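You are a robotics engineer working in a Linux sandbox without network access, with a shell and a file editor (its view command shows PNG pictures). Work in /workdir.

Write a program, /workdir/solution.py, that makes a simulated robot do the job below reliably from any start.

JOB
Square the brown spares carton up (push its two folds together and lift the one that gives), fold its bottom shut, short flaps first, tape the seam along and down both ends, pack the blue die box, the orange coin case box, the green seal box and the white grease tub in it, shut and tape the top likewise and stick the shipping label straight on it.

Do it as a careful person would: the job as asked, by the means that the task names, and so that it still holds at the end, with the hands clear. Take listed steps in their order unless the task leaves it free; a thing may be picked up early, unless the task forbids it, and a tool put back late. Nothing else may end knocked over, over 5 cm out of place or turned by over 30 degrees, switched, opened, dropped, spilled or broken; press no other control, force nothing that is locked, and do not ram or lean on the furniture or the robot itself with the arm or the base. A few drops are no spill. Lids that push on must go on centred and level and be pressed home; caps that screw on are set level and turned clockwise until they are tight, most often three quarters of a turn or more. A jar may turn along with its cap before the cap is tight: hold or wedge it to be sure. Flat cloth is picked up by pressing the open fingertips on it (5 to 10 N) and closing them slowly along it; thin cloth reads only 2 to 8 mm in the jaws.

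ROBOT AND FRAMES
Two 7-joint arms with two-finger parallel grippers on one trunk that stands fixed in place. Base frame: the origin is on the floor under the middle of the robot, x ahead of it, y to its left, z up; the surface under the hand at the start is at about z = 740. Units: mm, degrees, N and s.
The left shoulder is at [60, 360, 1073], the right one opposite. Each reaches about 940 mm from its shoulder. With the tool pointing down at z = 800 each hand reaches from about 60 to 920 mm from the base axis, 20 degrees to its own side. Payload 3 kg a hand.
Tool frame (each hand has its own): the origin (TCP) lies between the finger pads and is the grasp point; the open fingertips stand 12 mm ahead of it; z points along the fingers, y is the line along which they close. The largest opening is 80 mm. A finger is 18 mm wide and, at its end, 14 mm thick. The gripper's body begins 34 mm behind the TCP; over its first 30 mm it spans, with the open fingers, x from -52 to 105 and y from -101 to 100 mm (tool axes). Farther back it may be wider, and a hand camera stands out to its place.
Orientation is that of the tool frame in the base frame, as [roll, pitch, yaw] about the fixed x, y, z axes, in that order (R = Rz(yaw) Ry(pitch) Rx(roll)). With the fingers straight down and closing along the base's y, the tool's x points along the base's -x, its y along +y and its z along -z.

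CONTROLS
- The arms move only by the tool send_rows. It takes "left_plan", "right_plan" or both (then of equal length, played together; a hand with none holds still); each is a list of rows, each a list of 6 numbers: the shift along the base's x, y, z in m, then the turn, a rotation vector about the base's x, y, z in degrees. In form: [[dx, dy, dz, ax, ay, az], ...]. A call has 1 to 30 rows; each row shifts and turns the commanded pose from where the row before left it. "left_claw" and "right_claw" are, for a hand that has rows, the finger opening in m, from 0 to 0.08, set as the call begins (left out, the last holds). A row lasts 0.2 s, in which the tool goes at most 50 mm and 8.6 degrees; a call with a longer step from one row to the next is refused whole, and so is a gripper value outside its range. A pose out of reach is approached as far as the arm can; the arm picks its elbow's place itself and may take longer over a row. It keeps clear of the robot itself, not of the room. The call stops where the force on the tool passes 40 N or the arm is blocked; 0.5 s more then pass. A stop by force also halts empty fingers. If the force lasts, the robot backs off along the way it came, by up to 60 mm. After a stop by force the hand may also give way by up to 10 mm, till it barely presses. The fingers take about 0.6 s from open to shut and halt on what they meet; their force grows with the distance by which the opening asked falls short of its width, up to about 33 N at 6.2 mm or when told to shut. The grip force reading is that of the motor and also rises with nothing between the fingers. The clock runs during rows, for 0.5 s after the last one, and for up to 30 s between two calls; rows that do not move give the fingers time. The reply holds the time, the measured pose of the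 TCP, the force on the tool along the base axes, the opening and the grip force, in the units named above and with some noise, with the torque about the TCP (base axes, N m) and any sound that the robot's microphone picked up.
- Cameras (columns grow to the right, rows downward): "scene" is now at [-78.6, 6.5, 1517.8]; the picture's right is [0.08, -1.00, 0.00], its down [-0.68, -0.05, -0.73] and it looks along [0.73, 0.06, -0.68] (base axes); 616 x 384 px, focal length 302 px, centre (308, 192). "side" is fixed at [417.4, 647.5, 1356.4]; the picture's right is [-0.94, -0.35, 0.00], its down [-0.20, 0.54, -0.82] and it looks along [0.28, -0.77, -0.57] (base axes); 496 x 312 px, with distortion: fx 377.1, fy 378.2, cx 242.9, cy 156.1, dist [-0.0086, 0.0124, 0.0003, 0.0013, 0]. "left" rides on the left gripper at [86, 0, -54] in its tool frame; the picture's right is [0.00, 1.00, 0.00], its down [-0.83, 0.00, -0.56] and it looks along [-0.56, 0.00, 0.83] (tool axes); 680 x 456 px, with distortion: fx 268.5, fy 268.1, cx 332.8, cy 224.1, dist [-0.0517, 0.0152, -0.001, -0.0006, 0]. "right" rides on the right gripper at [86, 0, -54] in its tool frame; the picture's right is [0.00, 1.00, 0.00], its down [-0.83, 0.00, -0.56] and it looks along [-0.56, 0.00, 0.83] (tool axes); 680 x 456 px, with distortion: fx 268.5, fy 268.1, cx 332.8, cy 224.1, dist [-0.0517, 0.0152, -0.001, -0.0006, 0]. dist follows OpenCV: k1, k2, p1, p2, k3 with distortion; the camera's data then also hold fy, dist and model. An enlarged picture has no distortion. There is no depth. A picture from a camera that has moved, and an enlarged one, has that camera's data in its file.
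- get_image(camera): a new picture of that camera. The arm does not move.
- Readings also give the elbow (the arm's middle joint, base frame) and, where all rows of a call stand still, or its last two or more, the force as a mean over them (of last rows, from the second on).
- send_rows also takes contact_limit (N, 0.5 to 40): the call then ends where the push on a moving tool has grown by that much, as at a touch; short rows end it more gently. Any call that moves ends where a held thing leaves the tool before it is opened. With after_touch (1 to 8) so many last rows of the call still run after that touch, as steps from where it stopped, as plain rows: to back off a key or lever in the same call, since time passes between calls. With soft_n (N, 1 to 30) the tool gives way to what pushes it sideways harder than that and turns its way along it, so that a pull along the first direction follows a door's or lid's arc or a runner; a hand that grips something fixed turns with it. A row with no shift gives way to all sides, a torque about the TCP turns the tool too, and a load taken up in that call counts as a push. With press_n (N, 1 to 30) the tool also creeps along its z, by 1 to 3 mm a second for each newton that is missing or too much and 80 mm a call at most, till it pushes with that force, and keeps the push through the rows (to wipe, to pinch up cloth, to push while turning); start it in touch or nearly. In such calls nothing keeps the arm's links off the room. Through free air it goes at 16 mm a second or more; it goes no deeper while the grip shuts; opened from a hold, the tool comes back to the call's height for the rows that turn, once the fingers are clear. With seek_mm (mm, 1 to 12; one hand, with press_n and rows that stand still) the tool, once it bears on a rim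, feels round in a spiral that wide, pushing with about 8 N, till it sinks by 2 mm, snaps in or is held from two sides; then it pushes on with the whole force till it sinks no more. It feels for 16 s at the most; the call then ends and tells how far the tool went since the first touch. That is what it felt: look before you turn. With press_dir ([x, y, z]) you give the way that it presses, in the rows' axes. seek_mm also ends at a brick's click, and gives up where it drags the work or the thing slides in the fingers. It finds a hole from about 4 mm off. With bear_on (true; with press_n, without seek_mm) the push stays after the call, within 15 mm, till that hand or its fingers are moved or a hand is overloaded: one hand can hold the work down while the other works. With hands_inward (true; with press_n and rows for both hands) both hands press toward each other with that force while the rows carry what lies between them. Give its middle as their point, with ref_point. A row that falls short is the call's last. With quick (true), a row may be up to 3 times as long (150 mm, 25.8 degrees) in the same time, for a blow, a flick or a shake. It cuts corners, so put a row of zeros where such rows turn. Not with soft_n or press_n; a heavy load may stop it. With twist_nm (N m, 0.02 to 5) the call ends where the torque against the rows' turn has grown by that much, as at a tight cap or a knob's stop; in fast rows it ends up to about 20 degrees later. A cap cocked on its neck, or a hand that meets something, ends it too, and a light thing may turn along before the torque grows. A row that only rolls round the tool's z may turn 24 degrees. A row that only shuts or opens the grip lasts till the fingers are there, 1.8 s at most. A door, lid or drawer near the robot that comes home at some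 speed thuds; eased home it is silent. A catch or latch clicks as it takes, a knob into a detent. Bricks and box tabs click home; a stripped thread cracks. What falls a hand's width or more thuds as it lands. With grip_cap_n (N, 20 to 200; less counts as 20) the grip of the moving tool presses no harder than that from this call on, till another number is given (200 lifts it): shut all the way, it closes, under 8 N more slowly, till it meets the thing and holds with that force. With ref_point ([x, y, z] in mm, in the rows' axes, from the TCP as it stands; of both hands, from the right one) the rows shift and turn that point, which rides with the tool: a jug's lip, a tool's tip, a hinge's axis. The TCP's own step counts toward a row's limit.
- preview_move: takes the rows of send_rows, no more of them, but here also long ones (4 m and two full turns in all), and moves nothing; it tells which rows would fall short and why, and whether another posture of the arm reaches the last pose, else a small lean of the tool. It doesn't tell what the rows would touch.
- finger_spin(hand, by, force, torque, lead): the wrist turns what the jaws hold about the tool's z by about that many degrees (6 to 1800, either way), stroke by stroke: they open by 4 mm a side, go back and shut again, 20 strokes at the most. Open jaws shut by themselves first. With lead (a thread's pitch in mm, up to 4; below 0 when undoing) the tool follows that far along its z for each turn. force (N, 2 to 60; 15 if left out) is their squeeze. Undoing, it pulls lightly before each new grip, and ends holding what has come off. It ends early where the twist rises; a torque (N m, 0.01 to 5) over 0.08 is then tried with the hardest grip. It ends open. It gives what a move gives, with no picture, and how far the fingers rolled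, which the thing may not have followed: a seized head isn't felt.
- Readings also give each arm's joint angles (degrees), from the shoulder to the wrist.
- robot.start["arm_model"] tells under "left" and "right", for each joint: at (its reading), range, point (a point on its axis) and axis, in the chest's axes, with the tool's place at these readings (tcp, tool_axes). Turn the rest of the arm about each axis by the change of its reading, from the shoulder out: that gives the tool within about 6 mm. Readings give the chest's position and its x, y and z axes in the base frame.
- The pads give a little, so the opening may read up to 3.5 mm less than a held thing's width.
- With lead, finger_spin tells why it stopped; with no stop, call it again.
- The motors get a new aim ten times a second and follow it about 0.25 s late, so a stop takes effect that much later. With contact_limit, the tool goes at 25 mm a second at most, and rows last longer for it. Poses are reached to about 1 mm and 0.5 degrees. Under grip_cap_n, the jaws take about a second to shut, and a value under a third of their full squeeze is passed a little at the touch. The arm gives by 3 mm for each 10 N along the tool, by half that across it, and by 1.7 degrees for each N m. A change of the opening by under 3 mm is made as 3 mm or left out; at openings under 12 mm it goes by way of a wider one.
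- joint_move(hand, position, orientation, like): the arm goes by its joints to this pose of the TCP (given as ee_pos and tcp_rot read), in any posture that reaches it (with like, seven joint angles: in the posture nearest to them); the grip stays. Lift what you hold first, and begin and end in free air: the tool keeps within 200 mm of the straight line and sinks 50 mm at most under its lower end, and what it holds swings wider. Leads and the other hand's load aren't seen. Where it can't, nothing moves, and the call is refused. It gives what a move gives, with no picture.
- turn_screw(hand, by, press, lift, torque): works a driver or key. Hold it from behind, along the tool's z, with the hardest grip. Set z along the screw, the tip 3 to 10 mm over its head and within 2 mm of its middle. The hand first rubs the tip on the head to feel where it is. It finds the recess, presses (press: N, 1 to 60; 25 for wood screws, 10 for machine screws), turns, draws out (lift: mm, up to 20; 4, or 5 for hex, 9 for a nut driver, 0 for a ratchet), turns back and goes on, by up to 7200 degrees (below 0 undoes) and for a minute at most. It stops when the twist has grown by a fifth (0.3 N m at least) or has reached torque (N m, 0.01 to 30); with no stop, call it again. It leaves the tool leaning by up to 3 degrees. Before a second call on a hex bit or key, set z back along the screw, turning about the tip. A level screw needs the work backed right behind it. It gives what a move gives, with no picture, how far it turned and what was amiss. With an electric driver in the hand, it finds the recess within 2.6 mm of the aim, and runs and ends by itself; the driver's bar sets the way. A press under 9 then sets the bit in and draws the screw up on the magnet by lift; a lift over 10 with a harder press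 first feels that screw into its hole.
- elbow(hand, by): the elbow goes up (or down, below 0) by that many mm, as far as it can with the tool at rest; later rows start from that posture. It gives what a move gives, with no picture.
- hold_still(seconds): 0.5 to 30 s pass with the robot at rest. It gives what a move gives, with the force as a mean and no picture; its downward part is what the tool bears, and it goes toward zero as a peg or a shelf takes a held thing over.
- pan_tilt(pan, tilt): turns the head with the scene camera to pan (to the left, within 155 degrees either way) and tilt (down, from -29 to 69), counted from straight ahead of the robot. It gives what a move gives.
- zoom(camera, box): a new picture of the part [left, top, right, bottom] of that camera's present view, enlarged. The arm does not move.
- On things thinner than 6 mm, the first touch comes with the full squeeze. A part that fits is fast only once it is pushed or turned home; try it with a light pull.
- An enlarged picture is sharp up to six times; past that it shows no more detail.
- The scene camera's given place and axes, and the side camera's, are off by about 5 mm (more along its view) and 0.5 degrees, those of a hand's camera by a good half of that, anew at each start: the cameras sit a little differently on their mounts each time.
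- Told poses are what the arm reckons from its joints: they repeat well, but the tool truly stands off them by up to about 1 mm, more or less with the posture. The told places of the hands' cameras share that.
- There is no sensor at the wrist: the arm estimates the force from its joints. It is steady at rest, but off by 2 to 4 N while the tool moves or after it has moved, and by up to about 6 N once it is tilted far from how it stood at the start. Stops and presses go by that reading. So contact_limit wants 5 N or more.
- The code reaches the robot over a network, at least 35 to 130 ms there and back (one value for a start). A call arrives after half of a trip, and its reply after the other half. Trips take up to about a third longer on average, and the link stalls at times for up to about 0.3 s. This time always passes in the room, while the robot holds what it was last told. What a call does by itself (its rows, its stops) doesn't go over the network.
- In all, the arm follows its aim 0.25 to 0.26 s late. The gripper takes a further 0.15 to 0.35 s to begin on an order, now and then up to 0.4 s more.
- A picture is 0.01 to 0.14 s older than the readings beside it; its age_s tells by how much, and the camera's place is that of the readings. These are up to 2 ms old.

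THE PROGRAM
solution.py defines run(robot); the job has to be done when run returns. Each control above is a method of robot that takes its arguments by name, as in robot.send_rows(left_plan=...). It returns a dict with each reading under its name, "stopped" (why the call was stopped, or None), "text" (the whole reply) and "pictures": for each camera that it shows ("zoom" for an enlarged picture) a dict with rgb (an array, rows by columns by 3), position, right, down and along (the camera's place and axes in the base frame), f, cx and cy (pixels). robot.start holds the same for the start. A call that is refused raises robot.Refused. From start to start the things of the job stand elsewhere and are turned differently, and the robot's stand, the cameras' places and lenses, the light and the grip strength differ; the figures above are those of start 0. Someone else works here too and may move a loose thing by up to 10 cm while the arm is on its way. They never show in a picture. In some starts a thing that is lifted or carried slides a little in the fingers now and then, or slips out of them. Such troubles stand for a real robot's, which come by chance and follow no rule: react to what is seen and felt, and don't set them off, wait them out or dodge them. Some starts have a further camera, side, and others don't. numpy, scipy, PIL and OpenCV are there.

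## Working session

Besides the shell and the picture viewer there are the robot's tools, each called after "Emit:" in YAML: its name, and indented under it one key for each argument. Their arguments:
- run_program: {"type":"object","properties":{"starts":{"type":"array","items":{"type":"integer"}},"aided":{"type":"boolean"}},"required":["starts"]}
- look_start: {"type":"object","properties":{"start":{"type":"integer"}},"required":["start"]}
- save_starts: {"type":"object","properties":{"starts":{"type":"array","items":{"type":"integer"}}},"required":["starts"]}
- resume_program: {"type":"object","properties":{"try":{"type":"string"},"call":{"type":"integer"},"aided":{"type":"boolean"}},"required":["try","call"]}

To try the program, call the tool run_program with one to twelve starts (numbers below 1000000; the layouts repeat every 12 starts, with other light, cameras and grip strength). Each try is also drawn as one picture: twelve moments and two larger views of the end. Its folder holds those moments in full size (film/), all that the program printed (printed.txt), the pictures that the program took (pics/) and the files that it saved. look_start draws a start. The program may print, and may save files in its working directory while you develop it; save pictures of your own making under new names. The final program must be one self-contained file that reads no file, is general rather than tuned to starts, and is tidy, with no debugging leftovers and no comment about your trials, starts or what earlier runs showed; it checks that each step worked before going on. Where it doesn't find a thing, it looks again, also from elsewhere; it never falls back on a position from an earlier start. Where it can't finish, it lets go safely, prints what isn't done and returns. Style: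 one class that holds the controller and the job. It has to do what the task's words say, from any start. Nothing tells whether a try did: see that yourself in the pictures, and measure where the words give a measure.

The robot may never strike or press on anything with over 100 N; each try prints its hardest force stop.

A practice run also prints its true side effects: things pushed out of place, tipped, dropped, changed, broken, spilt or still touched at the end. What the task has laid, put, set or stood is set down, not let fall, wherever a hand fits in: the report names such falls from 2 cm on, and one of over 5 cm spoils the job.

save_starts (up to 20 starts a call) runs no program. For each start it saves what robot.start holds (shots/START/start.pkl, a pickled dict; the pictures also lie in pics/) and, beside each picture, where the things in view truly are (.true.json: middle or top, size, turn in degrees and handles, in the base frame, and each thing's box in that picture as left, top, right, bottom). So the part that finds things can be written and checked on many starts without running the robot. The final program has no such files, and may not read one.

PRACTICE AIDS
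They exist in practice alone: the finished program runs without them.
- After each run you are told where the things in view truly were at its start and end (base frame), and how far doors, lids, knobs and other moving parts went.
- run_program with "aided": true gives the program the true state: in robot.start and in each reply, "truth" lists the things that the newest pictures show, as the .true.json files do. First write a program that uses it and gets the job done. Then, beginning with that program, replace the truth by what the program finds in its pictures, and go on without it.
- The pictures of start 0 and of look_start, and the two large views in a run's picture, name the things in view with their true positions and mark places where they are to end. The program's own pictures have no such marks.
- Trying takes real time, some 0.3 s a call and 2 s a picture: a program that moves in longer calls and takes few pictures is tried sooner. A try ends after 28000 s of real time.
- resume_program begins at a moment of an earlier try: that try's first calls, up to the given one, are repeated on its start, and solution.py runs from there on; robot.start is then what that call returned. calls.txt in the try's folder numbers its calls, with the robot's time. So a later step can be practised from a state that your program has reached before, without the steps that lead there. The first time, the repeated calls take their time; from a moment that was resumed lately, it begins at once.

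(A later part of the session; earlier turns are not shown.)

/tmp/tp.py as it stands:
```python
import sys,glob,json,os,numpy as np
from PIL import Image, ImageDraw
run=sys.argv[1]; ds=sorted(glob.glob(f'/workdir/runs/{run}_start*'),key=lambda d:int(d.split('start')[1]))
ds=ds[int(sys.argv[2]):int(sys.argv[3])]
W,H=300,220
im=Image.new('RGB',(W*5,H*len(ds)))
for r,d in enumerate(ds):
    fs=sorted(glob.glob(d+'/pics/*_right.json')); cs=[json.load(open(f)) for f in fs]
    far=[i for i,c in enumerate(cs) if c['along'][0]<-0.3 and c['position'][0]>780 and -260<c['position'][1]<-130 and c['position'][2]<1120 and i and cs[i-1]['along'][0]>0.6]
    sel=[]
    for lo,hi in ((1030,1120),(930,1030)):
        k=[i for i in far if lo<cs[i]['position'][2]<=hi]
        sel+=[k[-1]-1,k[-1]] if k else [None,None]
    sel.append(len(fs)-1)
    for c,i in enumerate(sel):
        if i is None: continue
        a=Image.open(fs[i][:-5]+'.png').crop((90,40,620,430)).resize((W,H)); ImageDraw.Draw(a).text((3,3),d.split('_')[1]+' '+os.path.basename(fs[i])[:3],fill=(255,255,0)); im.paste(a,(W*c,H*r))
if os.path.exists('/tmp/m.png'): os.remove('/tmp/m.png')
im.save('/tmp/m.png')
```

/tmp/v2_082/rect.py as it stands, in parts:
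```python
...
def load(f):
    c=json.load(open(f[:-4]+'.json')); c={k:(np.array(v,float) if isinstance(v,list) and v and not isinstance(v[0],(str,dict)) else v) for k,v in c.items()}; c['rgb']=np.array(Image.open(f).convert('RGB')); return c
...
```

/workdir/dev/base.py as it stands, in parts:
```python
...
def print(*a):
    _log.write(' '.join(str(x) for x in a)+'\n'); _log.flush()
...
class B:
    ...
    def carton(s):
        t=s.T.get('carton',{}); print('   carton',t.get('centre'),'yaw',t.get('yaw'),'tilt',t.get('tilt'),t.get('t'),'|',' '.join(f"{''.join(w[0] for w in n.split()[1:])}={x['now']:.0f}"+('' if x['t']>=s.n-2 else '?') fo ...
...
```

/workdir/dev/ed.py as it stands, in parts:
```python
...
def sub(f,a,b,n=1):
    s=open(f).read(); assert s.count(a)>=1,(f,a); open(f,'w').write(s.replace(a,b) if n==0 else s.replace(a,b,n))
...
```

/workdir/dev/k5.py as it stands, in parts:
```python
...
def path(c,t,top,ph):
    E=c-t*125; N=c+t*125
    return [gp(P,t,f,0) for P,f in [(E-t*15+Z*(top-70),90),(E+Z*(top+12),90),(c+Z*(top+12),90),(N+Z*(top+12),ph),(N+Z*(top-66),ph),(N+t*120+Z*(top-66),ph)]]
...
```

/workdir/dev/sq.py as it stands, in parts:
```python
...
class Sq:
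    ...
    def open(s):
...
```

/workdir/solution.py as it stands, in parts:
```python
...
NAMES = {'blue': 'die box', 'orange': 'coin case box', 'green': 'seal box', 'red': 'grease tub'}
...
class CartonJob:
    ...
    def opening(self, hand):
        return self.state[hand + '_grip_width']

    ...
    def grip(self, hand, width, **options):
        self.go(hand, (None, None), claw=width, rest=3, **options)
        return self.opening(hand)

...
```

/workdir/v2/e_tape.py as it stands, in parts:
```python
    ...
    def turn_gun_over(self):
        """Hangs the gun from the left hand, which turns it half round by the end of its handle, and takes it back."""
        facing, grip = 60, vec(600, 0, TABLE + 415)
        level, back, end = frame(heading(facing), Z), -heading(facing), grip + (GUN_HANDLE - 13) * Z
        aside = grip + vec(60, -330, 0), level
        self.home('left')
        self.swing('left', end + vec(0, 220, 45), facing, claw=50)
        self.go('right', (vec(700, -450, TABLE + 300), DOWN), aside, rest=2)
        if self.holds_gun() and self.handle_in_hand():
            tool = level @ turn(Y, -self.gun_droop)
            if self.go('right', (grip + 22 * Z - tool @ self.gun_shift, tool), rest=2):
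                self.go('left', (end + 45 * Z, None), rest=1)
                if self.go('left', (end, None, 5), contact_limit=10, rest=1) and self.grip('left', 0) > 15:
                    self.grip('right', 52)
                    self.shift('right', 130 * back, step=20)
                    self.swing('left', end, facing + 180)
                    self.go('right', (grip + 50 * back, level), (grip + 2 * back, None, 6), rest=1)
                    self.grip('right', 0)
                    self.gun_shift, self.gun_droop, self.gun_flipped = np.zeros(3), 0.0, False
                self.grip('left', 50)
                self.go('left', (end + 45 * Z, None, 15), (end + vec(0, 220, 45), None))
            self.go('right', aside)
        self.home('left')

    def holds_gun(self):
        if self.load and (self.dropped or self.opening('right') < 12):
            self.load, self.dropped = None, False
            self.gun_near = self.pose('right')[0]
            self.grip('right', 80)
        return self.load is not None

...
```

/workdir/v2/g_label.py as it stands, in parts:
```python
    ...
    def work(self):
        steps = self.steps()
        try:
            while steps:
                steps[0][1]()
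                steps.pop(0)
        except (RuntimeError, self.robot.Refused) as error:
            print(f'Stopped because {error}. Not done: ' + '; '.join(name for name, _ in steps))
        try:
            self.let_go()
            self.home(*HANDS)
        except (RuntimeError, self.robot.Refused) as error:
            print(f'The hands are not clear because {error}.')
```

View /tmp/m.png

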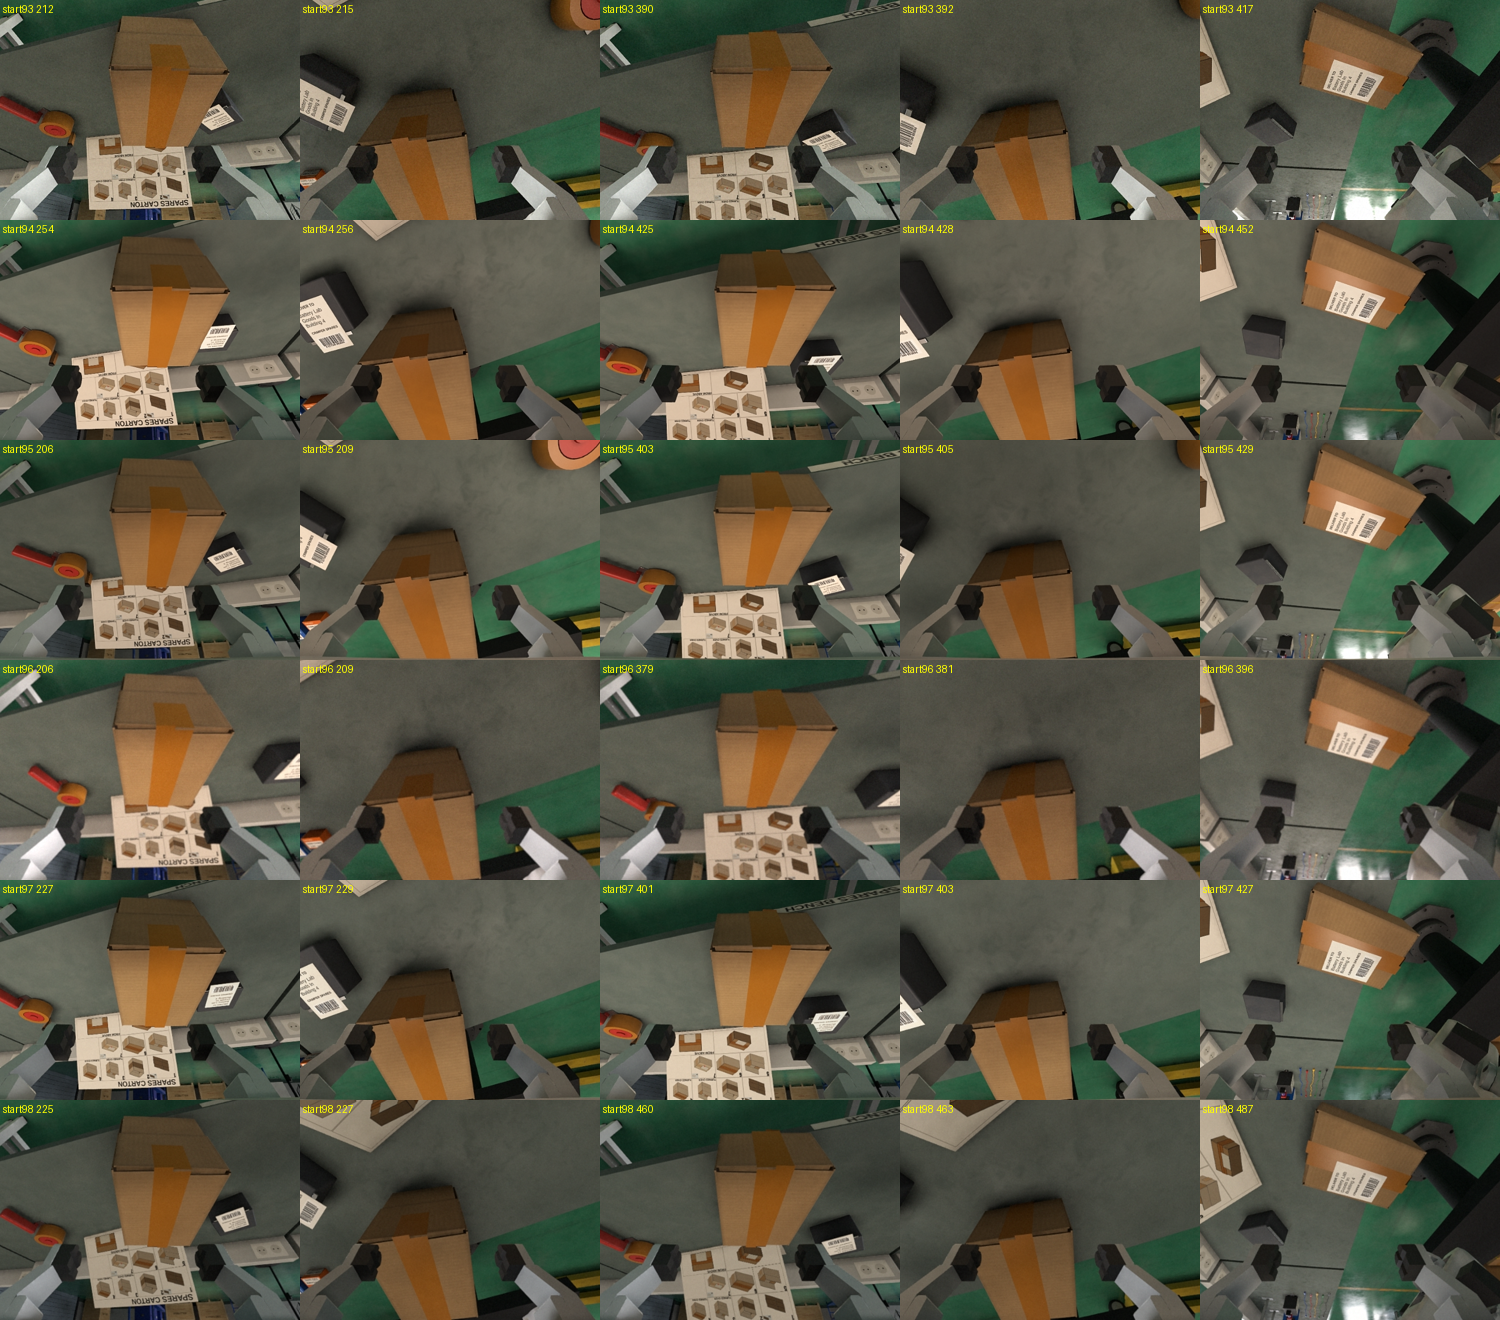

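```bash
cd /workdir; python3 /tmp/tp.py 094 6 12
```

```text
(no output)
```

View /tmp/m.png

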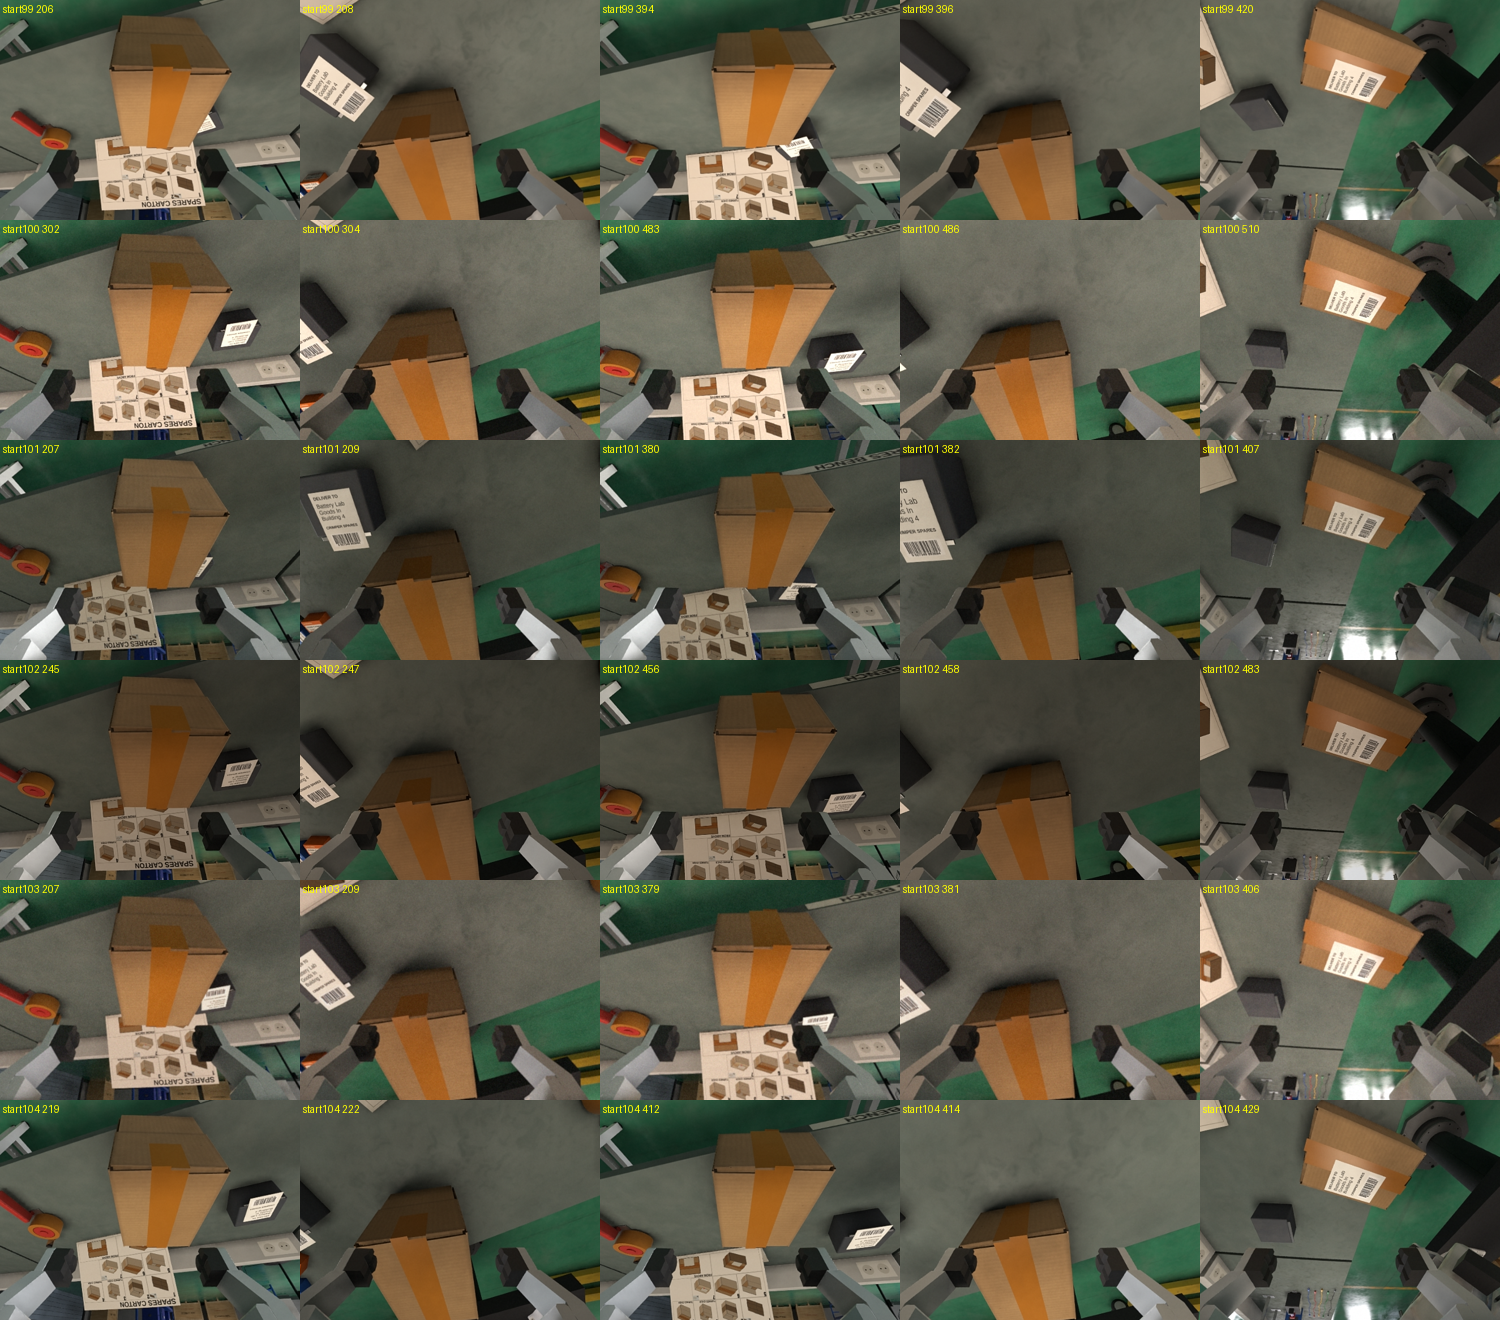

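```bash
cd /workdir; sed -n 1,330p solution.py | sed -n 280,330p; cat v2/d_carton.py
```

```text
def hits(points, things, margin):
    """Whether any of the points lies within margin of one of the things that stand on the table."""
    for thing in things:
        local = (points - thing.point) @ turn(Z, thing.yaw)
        if (np.abs(local) < np.multiply(thing.size, (0.5, 0.5, 1)) + margin).all(axis=1).any():
            return True
    return False


class CartonJob:
    """The controller of both arms, the eyes and the steps of the job."""

    def __init__(self, robot):
        self.robot = robot
        self.state = robot.start
        self.aim = {hand: self.pose(hand) for hand in HANDS}
        self.heard, self.taped, self.seam_hold = '', set(), None
        self.edge = None
        self.mid, self.yaw, self.flaps = None, None, []
        self.gun_near, self.gun_place = vec(760, -560, GUN_HEIGHT), None
        self.gun_shift, self.gun_droop, self.gun_flipped = np.zeros(3), 0.0, False
        self.goods, self.label, self.overview = {}, None, None
        self.carton_block, self.packed_height, self.blocked = None, {}, set()
        self.load, self.dropped = None, False
        self.mount = dict.fromkeys(HANDS, np.zeros(3))
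        self.table_tone = dict.fromkeys(HANDS, vec(0, -0.14, 4.45))

    # ------------------------------------------------------------------ control

    def call(self, name, **arguments):
        reply = getattr(self.robot, name)(**arguments)
        if 'left_ee_pos' in reply:
            self.state = reply
        self.heard += ' '.join(line for line in reply['text'].split('\n') if line.startswith('heard'))
        self.dropped = self.dropped or 'held thing left' in reply['text']
        return reply

    def pose(self, hand):
        rotation = Rotation.from_euler('xyz', self.state[hand + '_tcp_rot'], degrees=True)
        return vec(*self.state[hand + '_ee_pos']), rotation.as_matrix()

    def force(self, hand):
        return vec(*self.state[hand + '_ft_force'])

    def opening(self, hand):
        return self.state[hand + '_grip_width']

    def move(self, paths, step=45, spin=8, claws=None, rest=0, **options):
        """Takes each hand through its waypoints (point, rotation[, mm a row]); None keeps a value.

        Returns False if the motion ended early; a stop leaves both hands commanded to where they are.
    # ------------------------------------------------------------------ squaring

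    def drag_flat(self):
        """Slides the flat carton under two fingertips to where both hands can work on it."""
        target = self.work_place - 10 * Y

        def over(share, turned, height):
            yaw = self.yaw + (-90 - self.yaw) * turned
            point = self.mid + (target - self.mid) * share + 100 * heading(yaw) + height * Z
            return point, turn(Z, yaw + 90) @ DOWN

        self.go('right', over(0, 0, 70), (*over(0, 0, 30), 20), (*over(0, 0, 20), 4), claw=80, rest=1)
        self.go('right', over(0.7, 0.3, 20), over(1, 1, 20), step=12, spin=3, rest=1)
        self.shift('right', 200 * Z)
        self.mid, self.yaw = target, -90

    def open_flat(self):
        """Pushes the folds together, lifts the right one and leans the tube over so that it stays square."""
        mid, u, v = self.mid, self.along, self.across
        hinge = mid + u * LENGTH / 2 + BOARD * Z
        upright = turn(v, 14) @ turn(Z, self.yaw + 90) @ DOWN

        def lifter(angle, push=0.0, sink=0.0):
            fold = hinge + WIDTH * (u * cos(angle) + Z * sin(angle))
            fold = fold - push * unit(fold - hinge + LENGTH * u) + Z * (np.interp(angle, [90, 130], [2, 5]) - sink)
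            return fold - upright @ vec(0, -40, 12), upright

        def stop(angle, push):
            lean = np.interp(angle, [15, 60], [2.5, 27])
            rotation = turn(v, -lean) @ turn(Z, self.yaw) @ DOWN
            give = max(0.0, 75 * (cos(77) / sin(77) - cos(angle) / sin(angle)))
            point = mid - u * (LENGTH / 2 - push + give) - rotation @ vec(-9, 0, 9)
            return at_height(point, TABLE + 0.8 + 12 * cos(lean) + 8 * sin(lean)), rotation

        clear = {'left': stop(2, -10), 'right': lifter(2, -10)}
        if not self.move({hand: [(p + 120 * Z, r), (p + 40 * Z, r), (p + 16 * Z, r, 12), (p, r, 2.5)]
                          for hand, (p, r) in clear.items()}, claws={'left': 0, 'right': 80}):
            return
        self.move({'left': [stop(2, 8)], 'right': [lifter(2, 8)]}, step=2, rest=1)
        angles = (8, 15, 25, 45, 60, 70, 80, 90, 100)
        pushes = np.interp(angles, [8, 15, 25, 45, 80], [8, 7, 5, 3, 2])
        self.move({'left': [stop(a, push) for a, push in zip(angles, pushes)],
                   'right': [lifter(a, push, np.interp(a, [45, 90], [0, 6])) for a, push in zip(angles, pushes)]},
                  step=6, spin=3)
        point = self.aim['left'][0]
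        self.go('left', (point - 30 * u + 5 * Z, None, 10), (point - 190 * u + 170 * Z - 60 * v, None))
        self.go('right', *[(*lifter(a, 0, np.interp(a, [100, 130], [6, 4])), 12 if a < 127 else 3)
                           for a in (110, 118, 126, 133)], rest=18)
        self.go('right', *[(*lifter(a), 14) for a in range(125, 70, -10)], (lifter(75)[0] + 30 * u + 60 * Z, None))

    # ------------------------------------------------------------------ turning the carton

    def carry_between_hands(self, poses, outward, apart=25):
        """Shuts both hands on the carton at the first poses, follows the others, sets it down and lets go."""
        def near(hand, gap, height=0):
            point, rotation = poses[hand][0]
            return point + gap * outward[hand][0] + height * Z, rotation

        self.move({hand: [near(hand, apart + 25, 170), near(hand, apart + 5, 20), (*near(hand, apart), 15)]
                   for hand in HANDS}, claws=dict.fromkeys(HANDS, 44))
        self.move({hand: [near(hand, 0)] for hand in HANDS}, step=4, rest=1)
        self.move({hand: poses[hand][1:] for hand in HANDS}, step=15, spin=6, rest=1)
        paths = {}
        for hand in HANDS:
            point, out = self.aim[hand][0], outward[hand][1]
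            paths[hand] = [(point + 12 * out, None, 4), (point + 55 * out + 30 * Z, None, 25),
                           (point + 80 * out + 220 * Z, None)]
        self.move(paths)

    def stand_up(self):
        """Turns the lying tube by a quarter so that the flaps that faced the robot are on top."""
        u, v = self.along, self.across
        half_height, half_depth = WIDTH / 2 + BOARD, HEIGHT / 2 + FLAP
        centre = self.mid + half_height * Z
        target = self.work_place + 10 * X
        poses, outward = {}, {}
        for hand, side in HANDS.items():
            out = -side * u
            rotation = frame(-out * cos(15) + v * sin(15), -v)
            point = self.mid + 110 * Z + out * (LENGTH / 2 + BOARD - 5) - rotation @ vec(8, 0, 12)
            poses[hand], outward[hand] = [(point, rotation)], (out, out)
            for angle in (0, 10, 20, 30, 45, 60, 70, 80, 90):
                swing = turn(-u, angle)
                middle = at_height(centre + (target - centre) * angle / 90,
                                   TABLE + half_height * cos(angle) + half_depth * sin(angle) + 12)
                poses[hand].append((middle + swing @ (point - centre), swing @ rotation))
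            poses[hand].append((poses[hand][-1][0] - 13 * Z, None, 3))
        self.carry_between_hands(poses, outward)
        self.mid = target

    def at_work_place(self):
        return np.linalg.norm(self.mid - self.work_place) < 25 and abs(self.yaw - WORK_YAW) < 8

    def way_to_work_place(self, point, rotation):
        """The poses of a hand that holds the standing carton in this pose and takes it to the work place."""
        path = []
        for share in np.linspace(0, 1, 7)[1:]:
            swing = turn(Z, (WORK_YAW - self.yaw) * share)
            path.append((self.mid + (self.work_place - self.mid) * share + swing @ (point - self.mid), swing @ rotation))
        return path

    def swing_round(self):
        """Pinches the near long flap and turns the carton on the table till its seam points at the robot."""
        rotation = frame(-Z, self.along)
        pinch = at_height(self.mid - self.across * (WIDTH + BOARD) / 2, RIM_INVERTED + FLAP - 14)
        self.go('right', (pinch + 70 * Z, rotation), (pinch, None, 15), claw=50)
        self.grip('right', 0, grip_cap_n=200)
        self.go('right', *self.way_to_work_place(pinch, rotation), step=14, spin=6, rest=1)
        self.grip('right', 40)
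        self.shift('right', 70 * Z)
        self.mid, self.yaw = self.work_place, WORK_YAW

    def slide_back(self, rim):
        """Slides the carton, with its flaps folded in, back to the work place between the fingertips of both hands."""
        poses, outward = {}, {}
        for hand, side in HANDS.items():
            out = side * self.across
            pose = at_height(self.mid + out * (WIDTH / 2 + 14), rim - 43), frame(-sin(40) * out - cos(40) * Z, out)
            poses[hand], outward[hand] = [pose, *self.way_to_work_place(*pose)], (out, side * heading(WORK_YAW + 90))
        self.carry_between_hands(poses, outward)
        self.mid, self.yaw = self.work_place, WORK_YAW

    def turn_over(self):
        """Lifts the carton by its long walls and turns it end over end onto its taped bottom."""
        top, grip_height = RIM_INVERTED + BOARD, TABLE + 112
        centre = at_height(self.mid, (TABLE + top) / 2)
        target = at_height(self.work_place, centre[2])
        poses, outward = {}, {}
        for hand, side in HANDS.items():
            out = side * self.across
            touch = at_height(self.mid, grip_height) + out * (WIDTH / 2 + BOARD - 5)

            def held(angle, lift):
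                dip = np.interp(angle, [0, 90, 180], [8, 0, -18])
                rotation = frame(-out * cos(dip) - Z * sin(dip), -Z)
                point = touch - rotation[:, 2] * 12 + out * 8 * abs(sin(dip))
                swing = turn(Z, (WORK_YAW - self.yaw) * angle / 180) @ turn(self.across, angle)
                rise = (LENGTH / 2 + BOARD) * sin(angle) + (centre[2] - TABLE) * (abs(cos(angle)) - 1) + lift
                return centre + (target - centre) * angle / 180 + rise * Z + swing @ (point - centre), swing @ rotation

            poses[hand] = [held(0, 0), *[held(angle, 14) for angle in range(0, 181, 15)], (*held(180, -1), 3)]
            outward[hand] = out, side * heading(WORK_YAW + 90)
        self.carry_between_hands(poses, outward)
        self.mid, self.yaw = at_height(target, TABLE), WORK_YAW

    # ------------------------------------------------------------------ flaps

    def on_flap(self, hinge, inward, angle, radius, rotation, corners, gap):
        """The pose in which the nearest of the fingertip's corners (tool axes) touches a flap.

        The flap stands on hinge and leans inward by angle. The tip lies radius from the hinge and gap from the
        flap's inner face: outside the flap if gap is positive.
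        """
        up = inward * sin(angle) + Z * cos(angle)
        normal = np.sign(gap) * (Z * sin(angle) - inward * cos(angle))
        corners = np.array(corners, float) @ rotation.T
        tip = corners.mean(axis=0)
        return hinge + up * radius + normal * (abs(gap) + tip @ normal - (corners @ normal).min()) - tip, rotation

    def fold_short_flaps(self, rim):
        """Bends both short flaps far in with one finger each, so that they spring back to level."""
        def press(hand, angle, back=0.0):
            side = HANDS[hand]
            inward = side * self.along
            tilt, lean = (np.interp(angle, [60, 140], [25, 14]), 0) if hand == 'left' else (np.interp(angle, [30, 110], [-8, 0]), 18)
            rotation = turn(self.along, lean) @ frame(inward * sin(tilt) - Z * cos(tilt), side * self.across)
            hinge = at_height(self.mid - inward * LENGTH / 2, rim - BOARD) + self.across * lean
            finger = np.sign(rotation[:, 1] @ inward)
            corners = [(x, finger * y, 13) for x in (-8, 8) for y in (40, 54)]
            radius = np.interp(angle, [0, 90, 135], [52, 45, 34])
            return self.on_flap(hinge, inward, angle, radius, rotation, corners, BOARD + back)

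        ready = {hand: press(hand, 0, 16) for hand in HANDS}
        self.move({hand: [(p + 70 * Z, r), (p, r, 20)] for hand, (p, r) in ready.items()},
                  claws=dict.fromkeys(HANDS, 80))
        self.move({hand: [press(hand, angle) for angle in span(0, 165, 11)] for hand in HANDS}, step=6, rest=22)
        self.move({hand: [*[(*press(hand, angle), 10) for angle in span(140, 70, 18)],
                          (press(hand, 70)[0] + 110 * Z, None)] for hand in HANDS})

    def on_long_flap(self, hand, rim, angle, tilt, gap, radius=48, ahead=0):
        inward = -HANDS[hand] * self.across
        rotation = frame(inward * sin(tilt) - Z * cos(tilt), -inward * cos(tilt) - Z * sin(tilt))
        hinge = at_height(self.mid - inward * WIDTH / 2 + ahead * self.along, rim)
        return self.on_flap(hinge, inward, angle, radius, rotation, [(-9, 0, 12), (9, 0, 12)], gap)

    def spread_long_flaps(self):
        """Bends both long flaps outward till they stay out of the way of a hand in the carton."""
        def press(hand, angle, back=0.0):
            return self.on_long_flap(hand, RIM_UPRIGHT, angle, 20, -0.1 - back, 54)

        ready = {hand: press(hand, 0, 16) for hand in HANDS}
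        self.move({hand: [(p + 70 * Z, r), (p, r, 15)] for hand, (p, r) in ready.items()},
                  claws=dict.fromkeys(HANDS, 60))
        self.move({hand: [press(hand, angle) for angle in span(0, -130, 11)] for hand in HANDS}, step=7, rest=15)
        self.move({hand: [*[(*press(hand, angle), 12) for angle in span(-115, -60, 18)],
                          (press(hand, -60)[0] + 110 * Z, None)] for hand in HANDS})

    def fold_long_flaps(self, rim):
        """Brings both long flaps down onto the short ones and leaves the left hand holding them; False if they jam."""
        def press(hand, angle, back=0.0):
            tilt = np.interp(angle, [-80, -10], [70, 25])
            return self.on_long_flap(hand, rim, angle, tilt, BOARD + back, ahead=50 if hand == 'right' else 20)

        paths, start = {}, min(*self.flaps, 0)
        for hand, side in HANDS.items():
            point, rotation = press(hand, start, 22)
            aside = point + side * self.across * (50 if start < -20 else 0)
            paths[hand] = [(aside + 90 * Z, rotation), (aside, None, 25), (point, None, 12)]
        self.move(paths, claws=dict.fromkeys(HANDS, 60))
        self.move({hand: [press(hand, angle) for angle in span(start, 0, 10)] for hand in HANDS}, step=6)
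        if not self.move({hand: [press(hand, angle) for angle in (10, 20, 30, 40)] for hand in HANDS}, step=4, contact_limit=18):
            self.move({hand: [press(hand, 0, 12)] for hand in HANDS}, step=6)
            return False
        self.move({hand: [press(hand, angle) for angle in span(50, 92, 11)] for hand in HANDS}, step=6, rest=10)
        self.go('left', *[(*press('left', angle), 10) for angle in (75, 60, 45, 30)],
                (press('left', 30)[0] + 60 * Z + 30 * self.across, None))
        self.hold_seam(rim)
        return True

    def hold_seam(self, rim):
        """Folds the left flap again with one finger of the left hand, whose other finger takes over the right flap."""
        rotation = frame(sin(20) * self.along - cos(20) * Z, -self.along)
        hinge = at_height(self.mid + self.across * WIDTH / 2 - 90 * self.along, rim)

        def press(angle, back=0.0):
            corners = [(x, y, 12) for x in (-9, 9) for y in (25, 39)]
            point, _ = self.on_flap(hinge, -self.across, angle, WIDTH / 2 - 32, rotation, corners, BOARD + back)
            return point - Z * np.interp(angle, [45, 90], [0, 6.5]), rotation

        self.go('left', (press(20, 10)[0] + 70 * Z + 50 * self.across, rotation), (press(20, 10)[0] + 50 * Z, None),
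                (*press(20, 10), 12), claw=50)
        self.need(self.go('left', *[press(angle) for angle in span(20, 90, 10)], step=4, rest=1), 'the long flaps do not go down')
        self.go('right', (self.aim['right'][0] + 12 * Z, None, 6), (self.aim['right'][0] + 90 * Z - 90 * self.across, None))
        self.seam_hold = self.aim['left']
```

```bash
cd /workdir; cat > /tmp/pk.py <<'E'
import sys,glob,json,os,numpy as np
from PIL import Image, ImageDraw
run=sys.argv[1]; ds=sorted(glob.glob(f'/workdir/runs/{run}_start*'),key=lambda d:int(d.split('start')[1]))
W,H=250,170
im=Image.new('RGB',(W*6,H*2))
for r,d in enumerate(ds):
    fs=sorted(glob.glob(d+'/pics/*_left.json')); cs=[json.load(open(f)) for f in fs]
    goods=[i for i,c in enumerate(cs) if c['position'][1]>250]
    k=[i for i,c in enumerate(cs) if -200<c['position'][1]<0 and c['position'][2]<1150]
    i=k[-1]
    a=Image.open(fs[i][:-5]+'.png').crop((150,60,530,320)).resize((W,H)); ImageDraw.Draw(a).text((3,3),d.split('_')[1]+' '+os.path.basename(fs[i])[:3],fill=(255,255,0)); im.paste(a,(W*(r%6),H*(r//6)))
if os.path.exists('/tmp/m.png'): os.remove('/tmp/m.png')
im.save('/tmp/m.png')
E
python3 /tmp/pk.py 094; sed -n '1,43p;134,188p;198,363p' v2/f_goods.py
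```

```text
    # ------------------------------------------------------------------ goods

    def goods_in(self, views, colour, within):
        """One of the goods on the table: its point, yaw and size, or None. From two views it may lie on any side."""
        length, width, height = GOODS[colour]
        if colour == 'red':
            sizes = [GOODS[colour]] * 3
            fits = [self.search(views, colour, [colour], LID, [0], 500, within)]
            if len(views) > 1 and fits[0][0] < 0.8:
                fits = [(0,)] + [self.search(views, colour, [colour, 'white'], tub, range(-180, 180, 20), 100, within, 16)
                                 for tub in TUBS]
        else:
            sizes = [(length, width, height), (length, height, width), (width, height, length)]
            fits = [self.search(views, colour, [colour, 'white'], box(size), range(-90, 90, 20), 300, within, 18)
                    for size in sizes[:1 if len(views) == 1 else 3]]
        index = np.argmax([grade + 0.02 * (index == 0) for index, (grade, *_) in enumerate(fits)])
        grade, *place = fits[index]
        self.last = [f[0] for f in fits]
        if grade > (0.72 if len(views) == 1 else 0.5):
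            return SimpleNamespace(point=at_height(place, TABLE), yaw=place[2], size=sizes[index], flat=index == 0,
                                   round=colour == 'red')
        return None

    def see_goods(self, colour, spots=None, hand='left'):
        """Finds one of the goods, near where it was last if it has been seen before."""
        last, views = self.goods.get(colour), []

        def within(point):
            near = np.linalg.norm((point - last.point)[:2]) < 130 * (len(views) + 0.2) if last else point[1] < 420
            return self.on_table(point) and near and point[1] > -300

        def finder(view):
            views.insert(0, view)
            upright = self.goods_in([view], colour, within) if last is None or last.flat else None
            return upright or (self.goods_in(views[:2], colour, within) if len(views) > 1 else None)

        if spots is None:
            above = vec(min(last.point[0] - 30, 690), last.point[1], TABLE + 230)
            spots = [None, above + vec(0, 60 * HANDS[hand], 0), above + vec(-40, -60 * HANDS[hand], 20), above + vec(-60, 90, 80)]
        self.goods[colour] = self.find(NAMES[colour], hand, spots, finder)
        return self.goods[colour]

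                return
            self.go(hand, (place + 16 * Z, None, 13), *[(place - 9 * Z + aside * rotation[:, 1], None, 2) for aside in (0, 6, -6, 0)])
        raise RuntimeError(f'the {NAMES[colour]} clings to the fingers')

    def lost(self, hand, colour):
        """Whether what the hand held has slipped out; if so, it is taken to lie below the hand."""
        if self.opening(hand) > 20 and not self.dropped:
            return False
        self.load, self.dropped = None, False
        self.goods[colour].point, self.goods[colour].flat = at_height(self.pose(hand)[0], TABLE), False
        self.grip(hand, 80)
        return True

    def wish(self, hand, colour):
        """Where the left hand parks one of the goods, and where the right hand passes it on."""
        return vec(self.edge + 85, PARKING[colour] if hand == 'left' else 90, TABLE)

    def free_places(self, colour, wish):
        """Places on the bare table with room for one of the goods, nearest to wish first."""
        bare = evidence(self.overview, 'table')
        others = self.obstacles(colour)
        places = block(self.edge + vec(85, 60, 120, 150, 175), np.arange(60, 620, 10), (TABLE,))
        for place in sorted(places, key=lambda p: np.linalg.norm((p - wish) * (1.5, 1, 0))):
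            area = cloud((-42, 42), (-38, 38), (1, 1)) + place
            clutter = place[1] > 380 and np.mean(sample(self.overview, bare, area) < 0) > 0.3
            if (wish[1] < PARKING_FROM or place[1] >= PARKING_FROM) and not clutter and not hits(area, others, 0):
                yield place

    def parking_grasp(self, hand, colour, thing, wish):
        """The easiest way for a hand to take one of the goods and to put it near wish, lying and turned for packing."""
        length, width, height = thing.size
        tip_over = 60 * (height > LYING)
        square = WORK_YAW - 90 if not PACKING[colour][0] else WORK_YAW
        if thing.round:
            grips = [(0, camera, width, 0) for camera in range(-60, 405, 15)]
        else:
            grips = [(abs(skew) + 25 * (side % 2), thing.yaw + 90 * side + skew, thing.size[1 - side % 2], square + 90 * side)
                     for side in range(-3, 7) for skew in (0, -18, 18) if side % 2 == 0 or length < 72 and not skew]
        options = [(cost + 1.2 * tilt + 0.15 * abs(camera - 190), camera, tilt, across, ending)
                   for cost, camera, across, ending in grips for tilt in (0, 15, 30, 45) if tilt - tip_over > -35]
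        places = None
        for _, camera, tilt, across, ending in sorted(options):
            point = thing.point + max(height - 16, 17.5 + 3 * (tilt > 0)) * Z
            opening = min(80, across + 28)
            if not (self.reaches(hand, point, camera, tilt) and self.has_room(colour, point, camera, tilt, opening)):
                continue
            places = places or list(itertools.islice(self.free_places(colour, wish), 60))[::4]
            endings = [camera, 180, 90, 0, 360] if thing.round else sorted(ending + 180 * np.arange(-4, 4), key=lambda e: abs(e - camera))
            for place, end in itertools.product(places, endings):
                goal, lean = at_height(place, point[2] - tip_over / 4), tilt - tip_over
                if self.reaches(hand, goal, end, lean) and self.has_room(colour, goal, end, lean, min(80, across + 14)):
                    return SimpleNamespace(point=point, camera=camera, tilt=tilt, roll=0, width=across, opening=opening,
                                           goal=goal, end=end, lean=lean)
        return None

    def sliding_touch(self, hand, colour, thing):
        """A way to slide one of the goods under the shut fingertips to where it can be gripped."""
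        length, width, height = thing.size
        others = self.obstacles(colour)
        outline = drum(0, 0, 24, (1,)) if thing.round else cloud((-length / 2, length / 2), (-width / 2, width / 2), (1, 1))
        outline = outline @ turn(Z, thing.yaw).T + thing.point
        directions = 180, 155, 205, 168, 192, 130, 230, 105, 255, 270, 90
        for (near_end, stretch), distance, direction in itertools.product(((False, 708), (True, 717)), (70, 100, 45, 150), directions):
            offset = distance * heading(direction)
            moved = SimpleNamespace(**{**vars(thing), 'point': thing.point + offset})
            if (moved.point[0] < self.edge + 50 or any(hits(outline + offset * share, others, -2) for share in (0.4, 0.7))
                    or hits(outline + offset, others, 3)
                    or not any(self.parking_grasp(other, colour, moved, self.wish(other, colour)) for other in HANDS)):
                continue
            spot = -5 * heading(direction)
            if near_end:
                inset = np.multiply(thing.size, 0.5) - 11
                spot = turn(Z, thing.yaw) @ (inset * heading(direction - thing.yaw))
            touch = self.touch_for(hand, colour, thing.point + spot + (height - 3) * Z + np.outer((0, 0.5, 1), offset), stretch)
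            if touch:
                touch.offset = offset
                return touch
        return None

    def slide_goods(self, hand, colour):
        """Draws one of the goods out of a tight spot; returns False if this hand has no way to."""
        if self.sliding_touch(hand, colour, self.goods[colour]) is None:
            return False
        touch = self.hover(hand, colour, lambda thing: self.sliding_touch(hand, colour, thing))
        if touch:
            self.go(hand, (touch.point + 40 * Z, None, 20), (touch.point + 10 * Z, None, 10), claw=0)
            if self.go(hand, (touch.point, None, 2), (touch.point + touch.offset, None, 6), rest=1):
                self.goods[colour].point = self.goods[colour].point + touch.offset
            self.rise(hand, TABLE + 150)
            self.grip(hand, 80)
            self.see_goods(colour, hand=hand)
        return True

    def carry_height(self, colour, grasp):
        """The least lift at which the hand and its load pass over everything on the way."""
        load = cloud((-45, 45), (-45, 45), (0, 0))
        for lift in (30, 58, 95):
            for share in np.linspace(0, 1, 14):
                point = grasp.point + (grasp.goal - grasp.point) * share + lift * Z
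                camera = grasp.camera + (grasp.end - grasp.camera) * share
                points = np.vstack([HAND @ tilted(camera, grasp.tilt).T + point, load + at_height(point, TABLE + lift - 8)])
                if hits(points, self.obstacles(colour), 6):
                    break
            else:
                break
        return lift

    def shift_goods(self, hand, colour, wish):
        """Stands one of the goods near wish; returns False if this hand has no way to take it."""
        def plan(thing):
            return self.parking_grasp(hand, colour, thing, wish)

        if plan(self.goods[colour]) is None:
            return False
        grasp = self.pick(hand, colour, plan)
        if grasp:
            lift = self.carry_height(colour, grasp) * Z
            if self.rise(hand, (grasp.point + lift)[2]) or not self.dropped:
                self.swing(hand, at_height(grasp.goal, grasp.point[2]) + lift, grasp.end, grasp.lean, step=35)
            if self.lost(hand, colour):
                self.go(hand, (self.aim[hand][0] + 30 * Z, None, 15), (at_height(self.aim[hand][0], TABLE + 150), None), rest=2)
            else:
                self.lower(hand, grasp.goal)
                self.leave(hand, colour, TABLE + 150)
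                self.goods[colour].point = at_height(grasp.goal, TABLE)
            self.see_goods(colour, hand=hand)
        return True

    def clear_goods(self):
        """Stands the goods in a row on the left, out of the way of the hands that work on the carton."""
        def carry(hand, colour):
            return self.shift_goods(hand, colour, self.wish(hand, colour))

        for _ in range(18):
            waiting = sorted((colour for colour, thing in self.goods.items() if thing.point[1] < PARKING_FROM - 15),
                             key=lambda colour: -self.goods[colour].point[1])
            if not waiting:
                return
            for means, hand in itertools.product((carry, self.slide_goods), HANDS):
                if any(means(hand, colour) for colour in waiting if hand == 'left' or self.goods[colour].point[1] < 60):
                    break
            else:
                raise RuntimeError('neither hand can take the ' + NAMES[waiting[0]])
        raise RuntimeError('the goods cannot be moved aside')

    def packing_grasp(self, colour, thing):
        """The grasp that packing needs, with the camera on the right, or None if the thing does not allow it."""
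        long_side, tilt, _, off, depth, _ = PACKING[colour]
        ideal = 270 + WORK_YAW
        camera = ideal if thing.round else ideal + wrap(thing.yaw + 90 * long_side - ideal, 180)
        point = thing.point + (thing.size[2] - depth) * Z + off * heading(camera)
        ready = thing.size[2] < LYING and (thing.point - self.mid) @ self.across > 300
        if ready and self.reaches('left', point, camera, tilt) and self.has_room(colour, point, camera, tilt):
            return SimpleNamespace(point=point, camera=camera, tilt=tilt, roll=0, width=thing.size[0 if long_side else 1], opening=80)

    def in_carton(self, colour):
        """Where one of the goods lies in the carton (along the seam, to the left of it), or None.

        Glare can wash a colour out, so there is a second look from another side.
        """
        z = FLOOR + self.packed_height.get(PACKING[colour][5], 0) + GOODS[colour][2]
        for ahead, aside in ((0, 25), (-45, 85)):
            spot = at_height(self.mid + ahead * self.along + aside * self.across, RIM_UPRIGHT + FLAP + 70)
            self.go('left', (spot, tilted(270 + self.yaw, PACKING[colour][1])), claw=80, rest=2)
            view = self.look('left')
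            for point in blobs(view, evidence(view, colour), z, 250):
                u, v = (point - self.mid) @ self.along, (point - self.mid) @ self.across
                if abs(u) < LENGTH / 2 - 10 and abs(v) < WIDTH / 2:
                    return u, v
        return None

    def pack_one(self, colour):
        """Lays one of the goods in its place in the carton; returns whether it is in there.

        If its way down is blocked, it is put back on the table once, for another look at the carton. A thing that
        has been let go inside counts as packed even if its colour doesn't show, as that of an upturned tub doesn't.
        """
        _, tilt, slot, off, depth, below = PACKING[colour]
        if self.packing_grasp(colour, self.goods[colour]) is None:
            moved = self.shift_goods('left', colour, vec(self.edge + 85, 400, TABLE)) or self.slide_goods('left', colour)
            self.need(moved, 'cannot take the ' + NAMES[colour])
            return False
        grasp = self.pick('left', colour, lambda thing: self.packing_grasp(colour, thing))
        if grasp is None:
            return False
        height = self.goods[colour].size[2]
        goal = at_height(self.mid + (slot - off) * self.across, FLOOR + self.packed_height.get(below, 0) + height - depth)
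        level, rotation = RIM_UPRIGHT + FLAP + 30, tilted(270 + self.yaw, tilt)
        way = [(grasp.point + 65 * Z, self.aim['left'][1]), (at_height(self.mid + 230 * self.across, level), rotation),
               (at_height(goal, level), rotation)]
        self.go('left', (grasp.point + 20 * Z, None, 10), *way, step=35, rest=1)
        laid = not self.lost('left', colour)
        if laid:
            self.go('left', (at_height(goal, level - 35), None, 15))
            if not self.lower('left', goal) and colour not in self.blocked:
                self.blocked.add(colour)
                self.go('left', (*way[2], 12), *way[1::-1], step=35, rest=1)
                laid = False
                if not self.lost('left', colour):
                    self.lower('left', grasp.point)
            self.leave('left', colour, level - 40)
        self.go('left', (at_height(self.aim['left'][0], level + 40), None))
        place = self.in_carton(colour) or ((0, slot) if laid else None)
        self.go('left', (at_height(self.mid + 355 * self.across, level + 40), None))
        if place is None:
            self.see_goods(colour)
            return False
        self.packed_height[colour] = height if np.hypot(place[0], place[1] - slot) < 35 else 0
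        del self.goods[colour]
        return True

    def pack(self):
        """Packs the goods one by one, and measures the carton anew whenever one has not gone straight in."""
        for colour in PACKING:
            for _ in range(8):
                if self.pack_one(colour):
                    break
                self.see_standing(RIM_UPRIGHT, 0, min(self.flaps))
            else:
                raise RuntimeError(f'the {NAMES[colour]} does not get into the carton')
        self.see_standing(RIM_UPRIGHT, 0, min(self.flaps))
```

View /tmp/m.png

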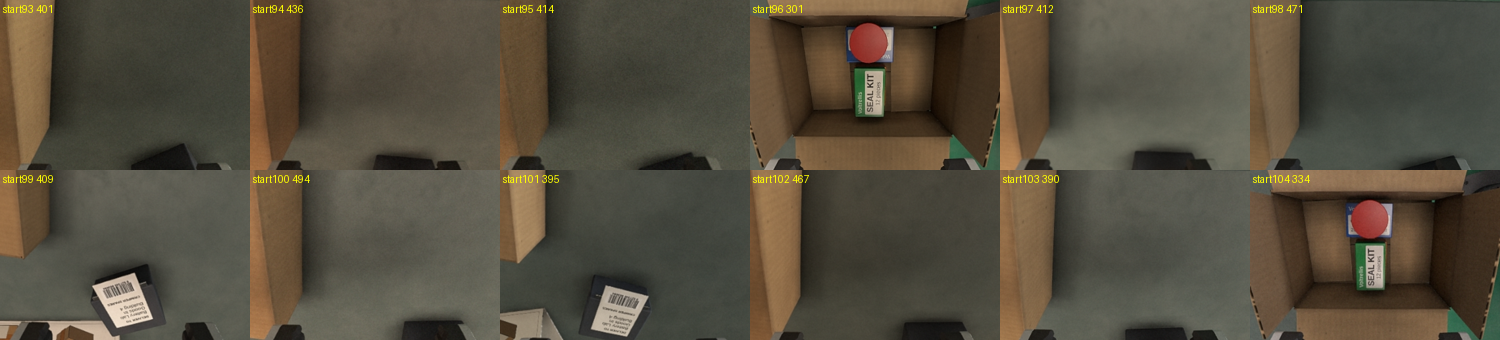

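```bash
cd /workdir; sed -i "s/and c\['position'\]\[2\]<1150\]/and c['position'][2]<1150 and c['along'][1]>0.15]/" /tmp/pk.py; python3 /tmp/pk.py 094
```

```text
(no output)
```

View /tmp/m.png

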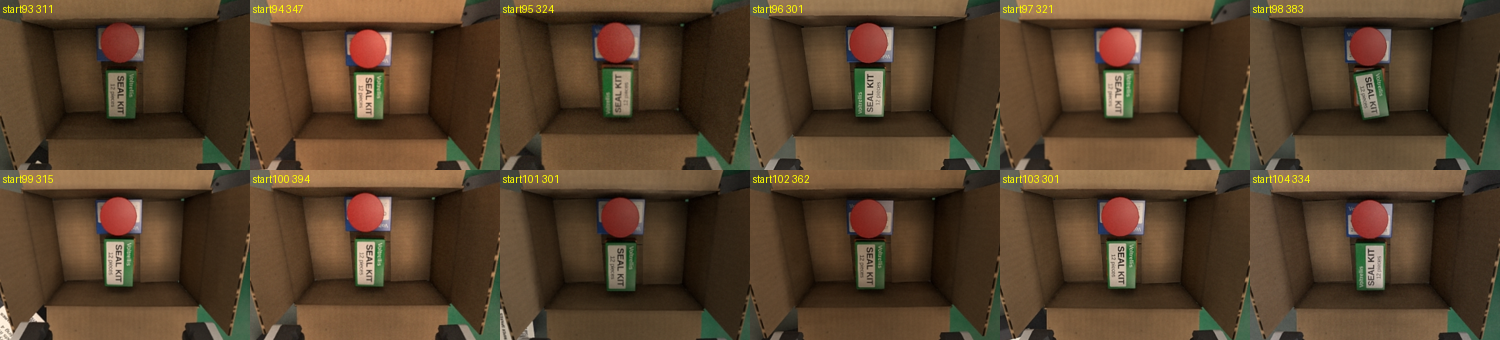

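```bash
cd /workdir; python3 - <<'E'
exec(open('/workdir/dev/ed.py').read())
sub('g_label.py',"except (RuntimeError, self.robot.Refused) as error:","except Exception as error:",0)
sub('e_tape.py',"""        if self.load and (self.dropped or self.opening('right') < 12):
""","""        if self.load and (self.dropped or self.opening('right') < 12):
            print('The tape gun has slipped out of the hand.')
""")
sub('f_goods.py',"""            return False
        self.load, self.dropped = None, False
        self.goods[colour].point, self""","""            return False
        print(f'The {NAMES[colour]} has slipped out of the hand.')
        self.load, self.dropped = None, False
        self.goods[colour].point, self""")
sub('g_label.py',"""                return
            self.grip('left', 0)
""","""                return
            print('The label has not come to lie on the carton.')
            self.grip('left', 0)
""")
E
python3 dev/dry.py 2>&1 | tail -2; v2/final; cp solution.py /tmp/final_095.py; diff /tmp/final_094.py solution.py
```

```text
tape the top 177
stick the label on 196
 1813 12308 98256 ../solution.py
1069a1070
>             print('The tape gun has slipped out of the hand.')
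1361a1363
>         print(f'The {NAMES[colour]} has slipped out of the hand.')
1691a1694
>             print('The label has not come to lie on the carton.')
1800c1803
<         except (RuntimeError, self.robot.Refused) as error:
---
>         except Exception as error:
1805c1808
<         except (RuntimeError, self.robot.Refused) as error:
---
>         except Exception as error:
```

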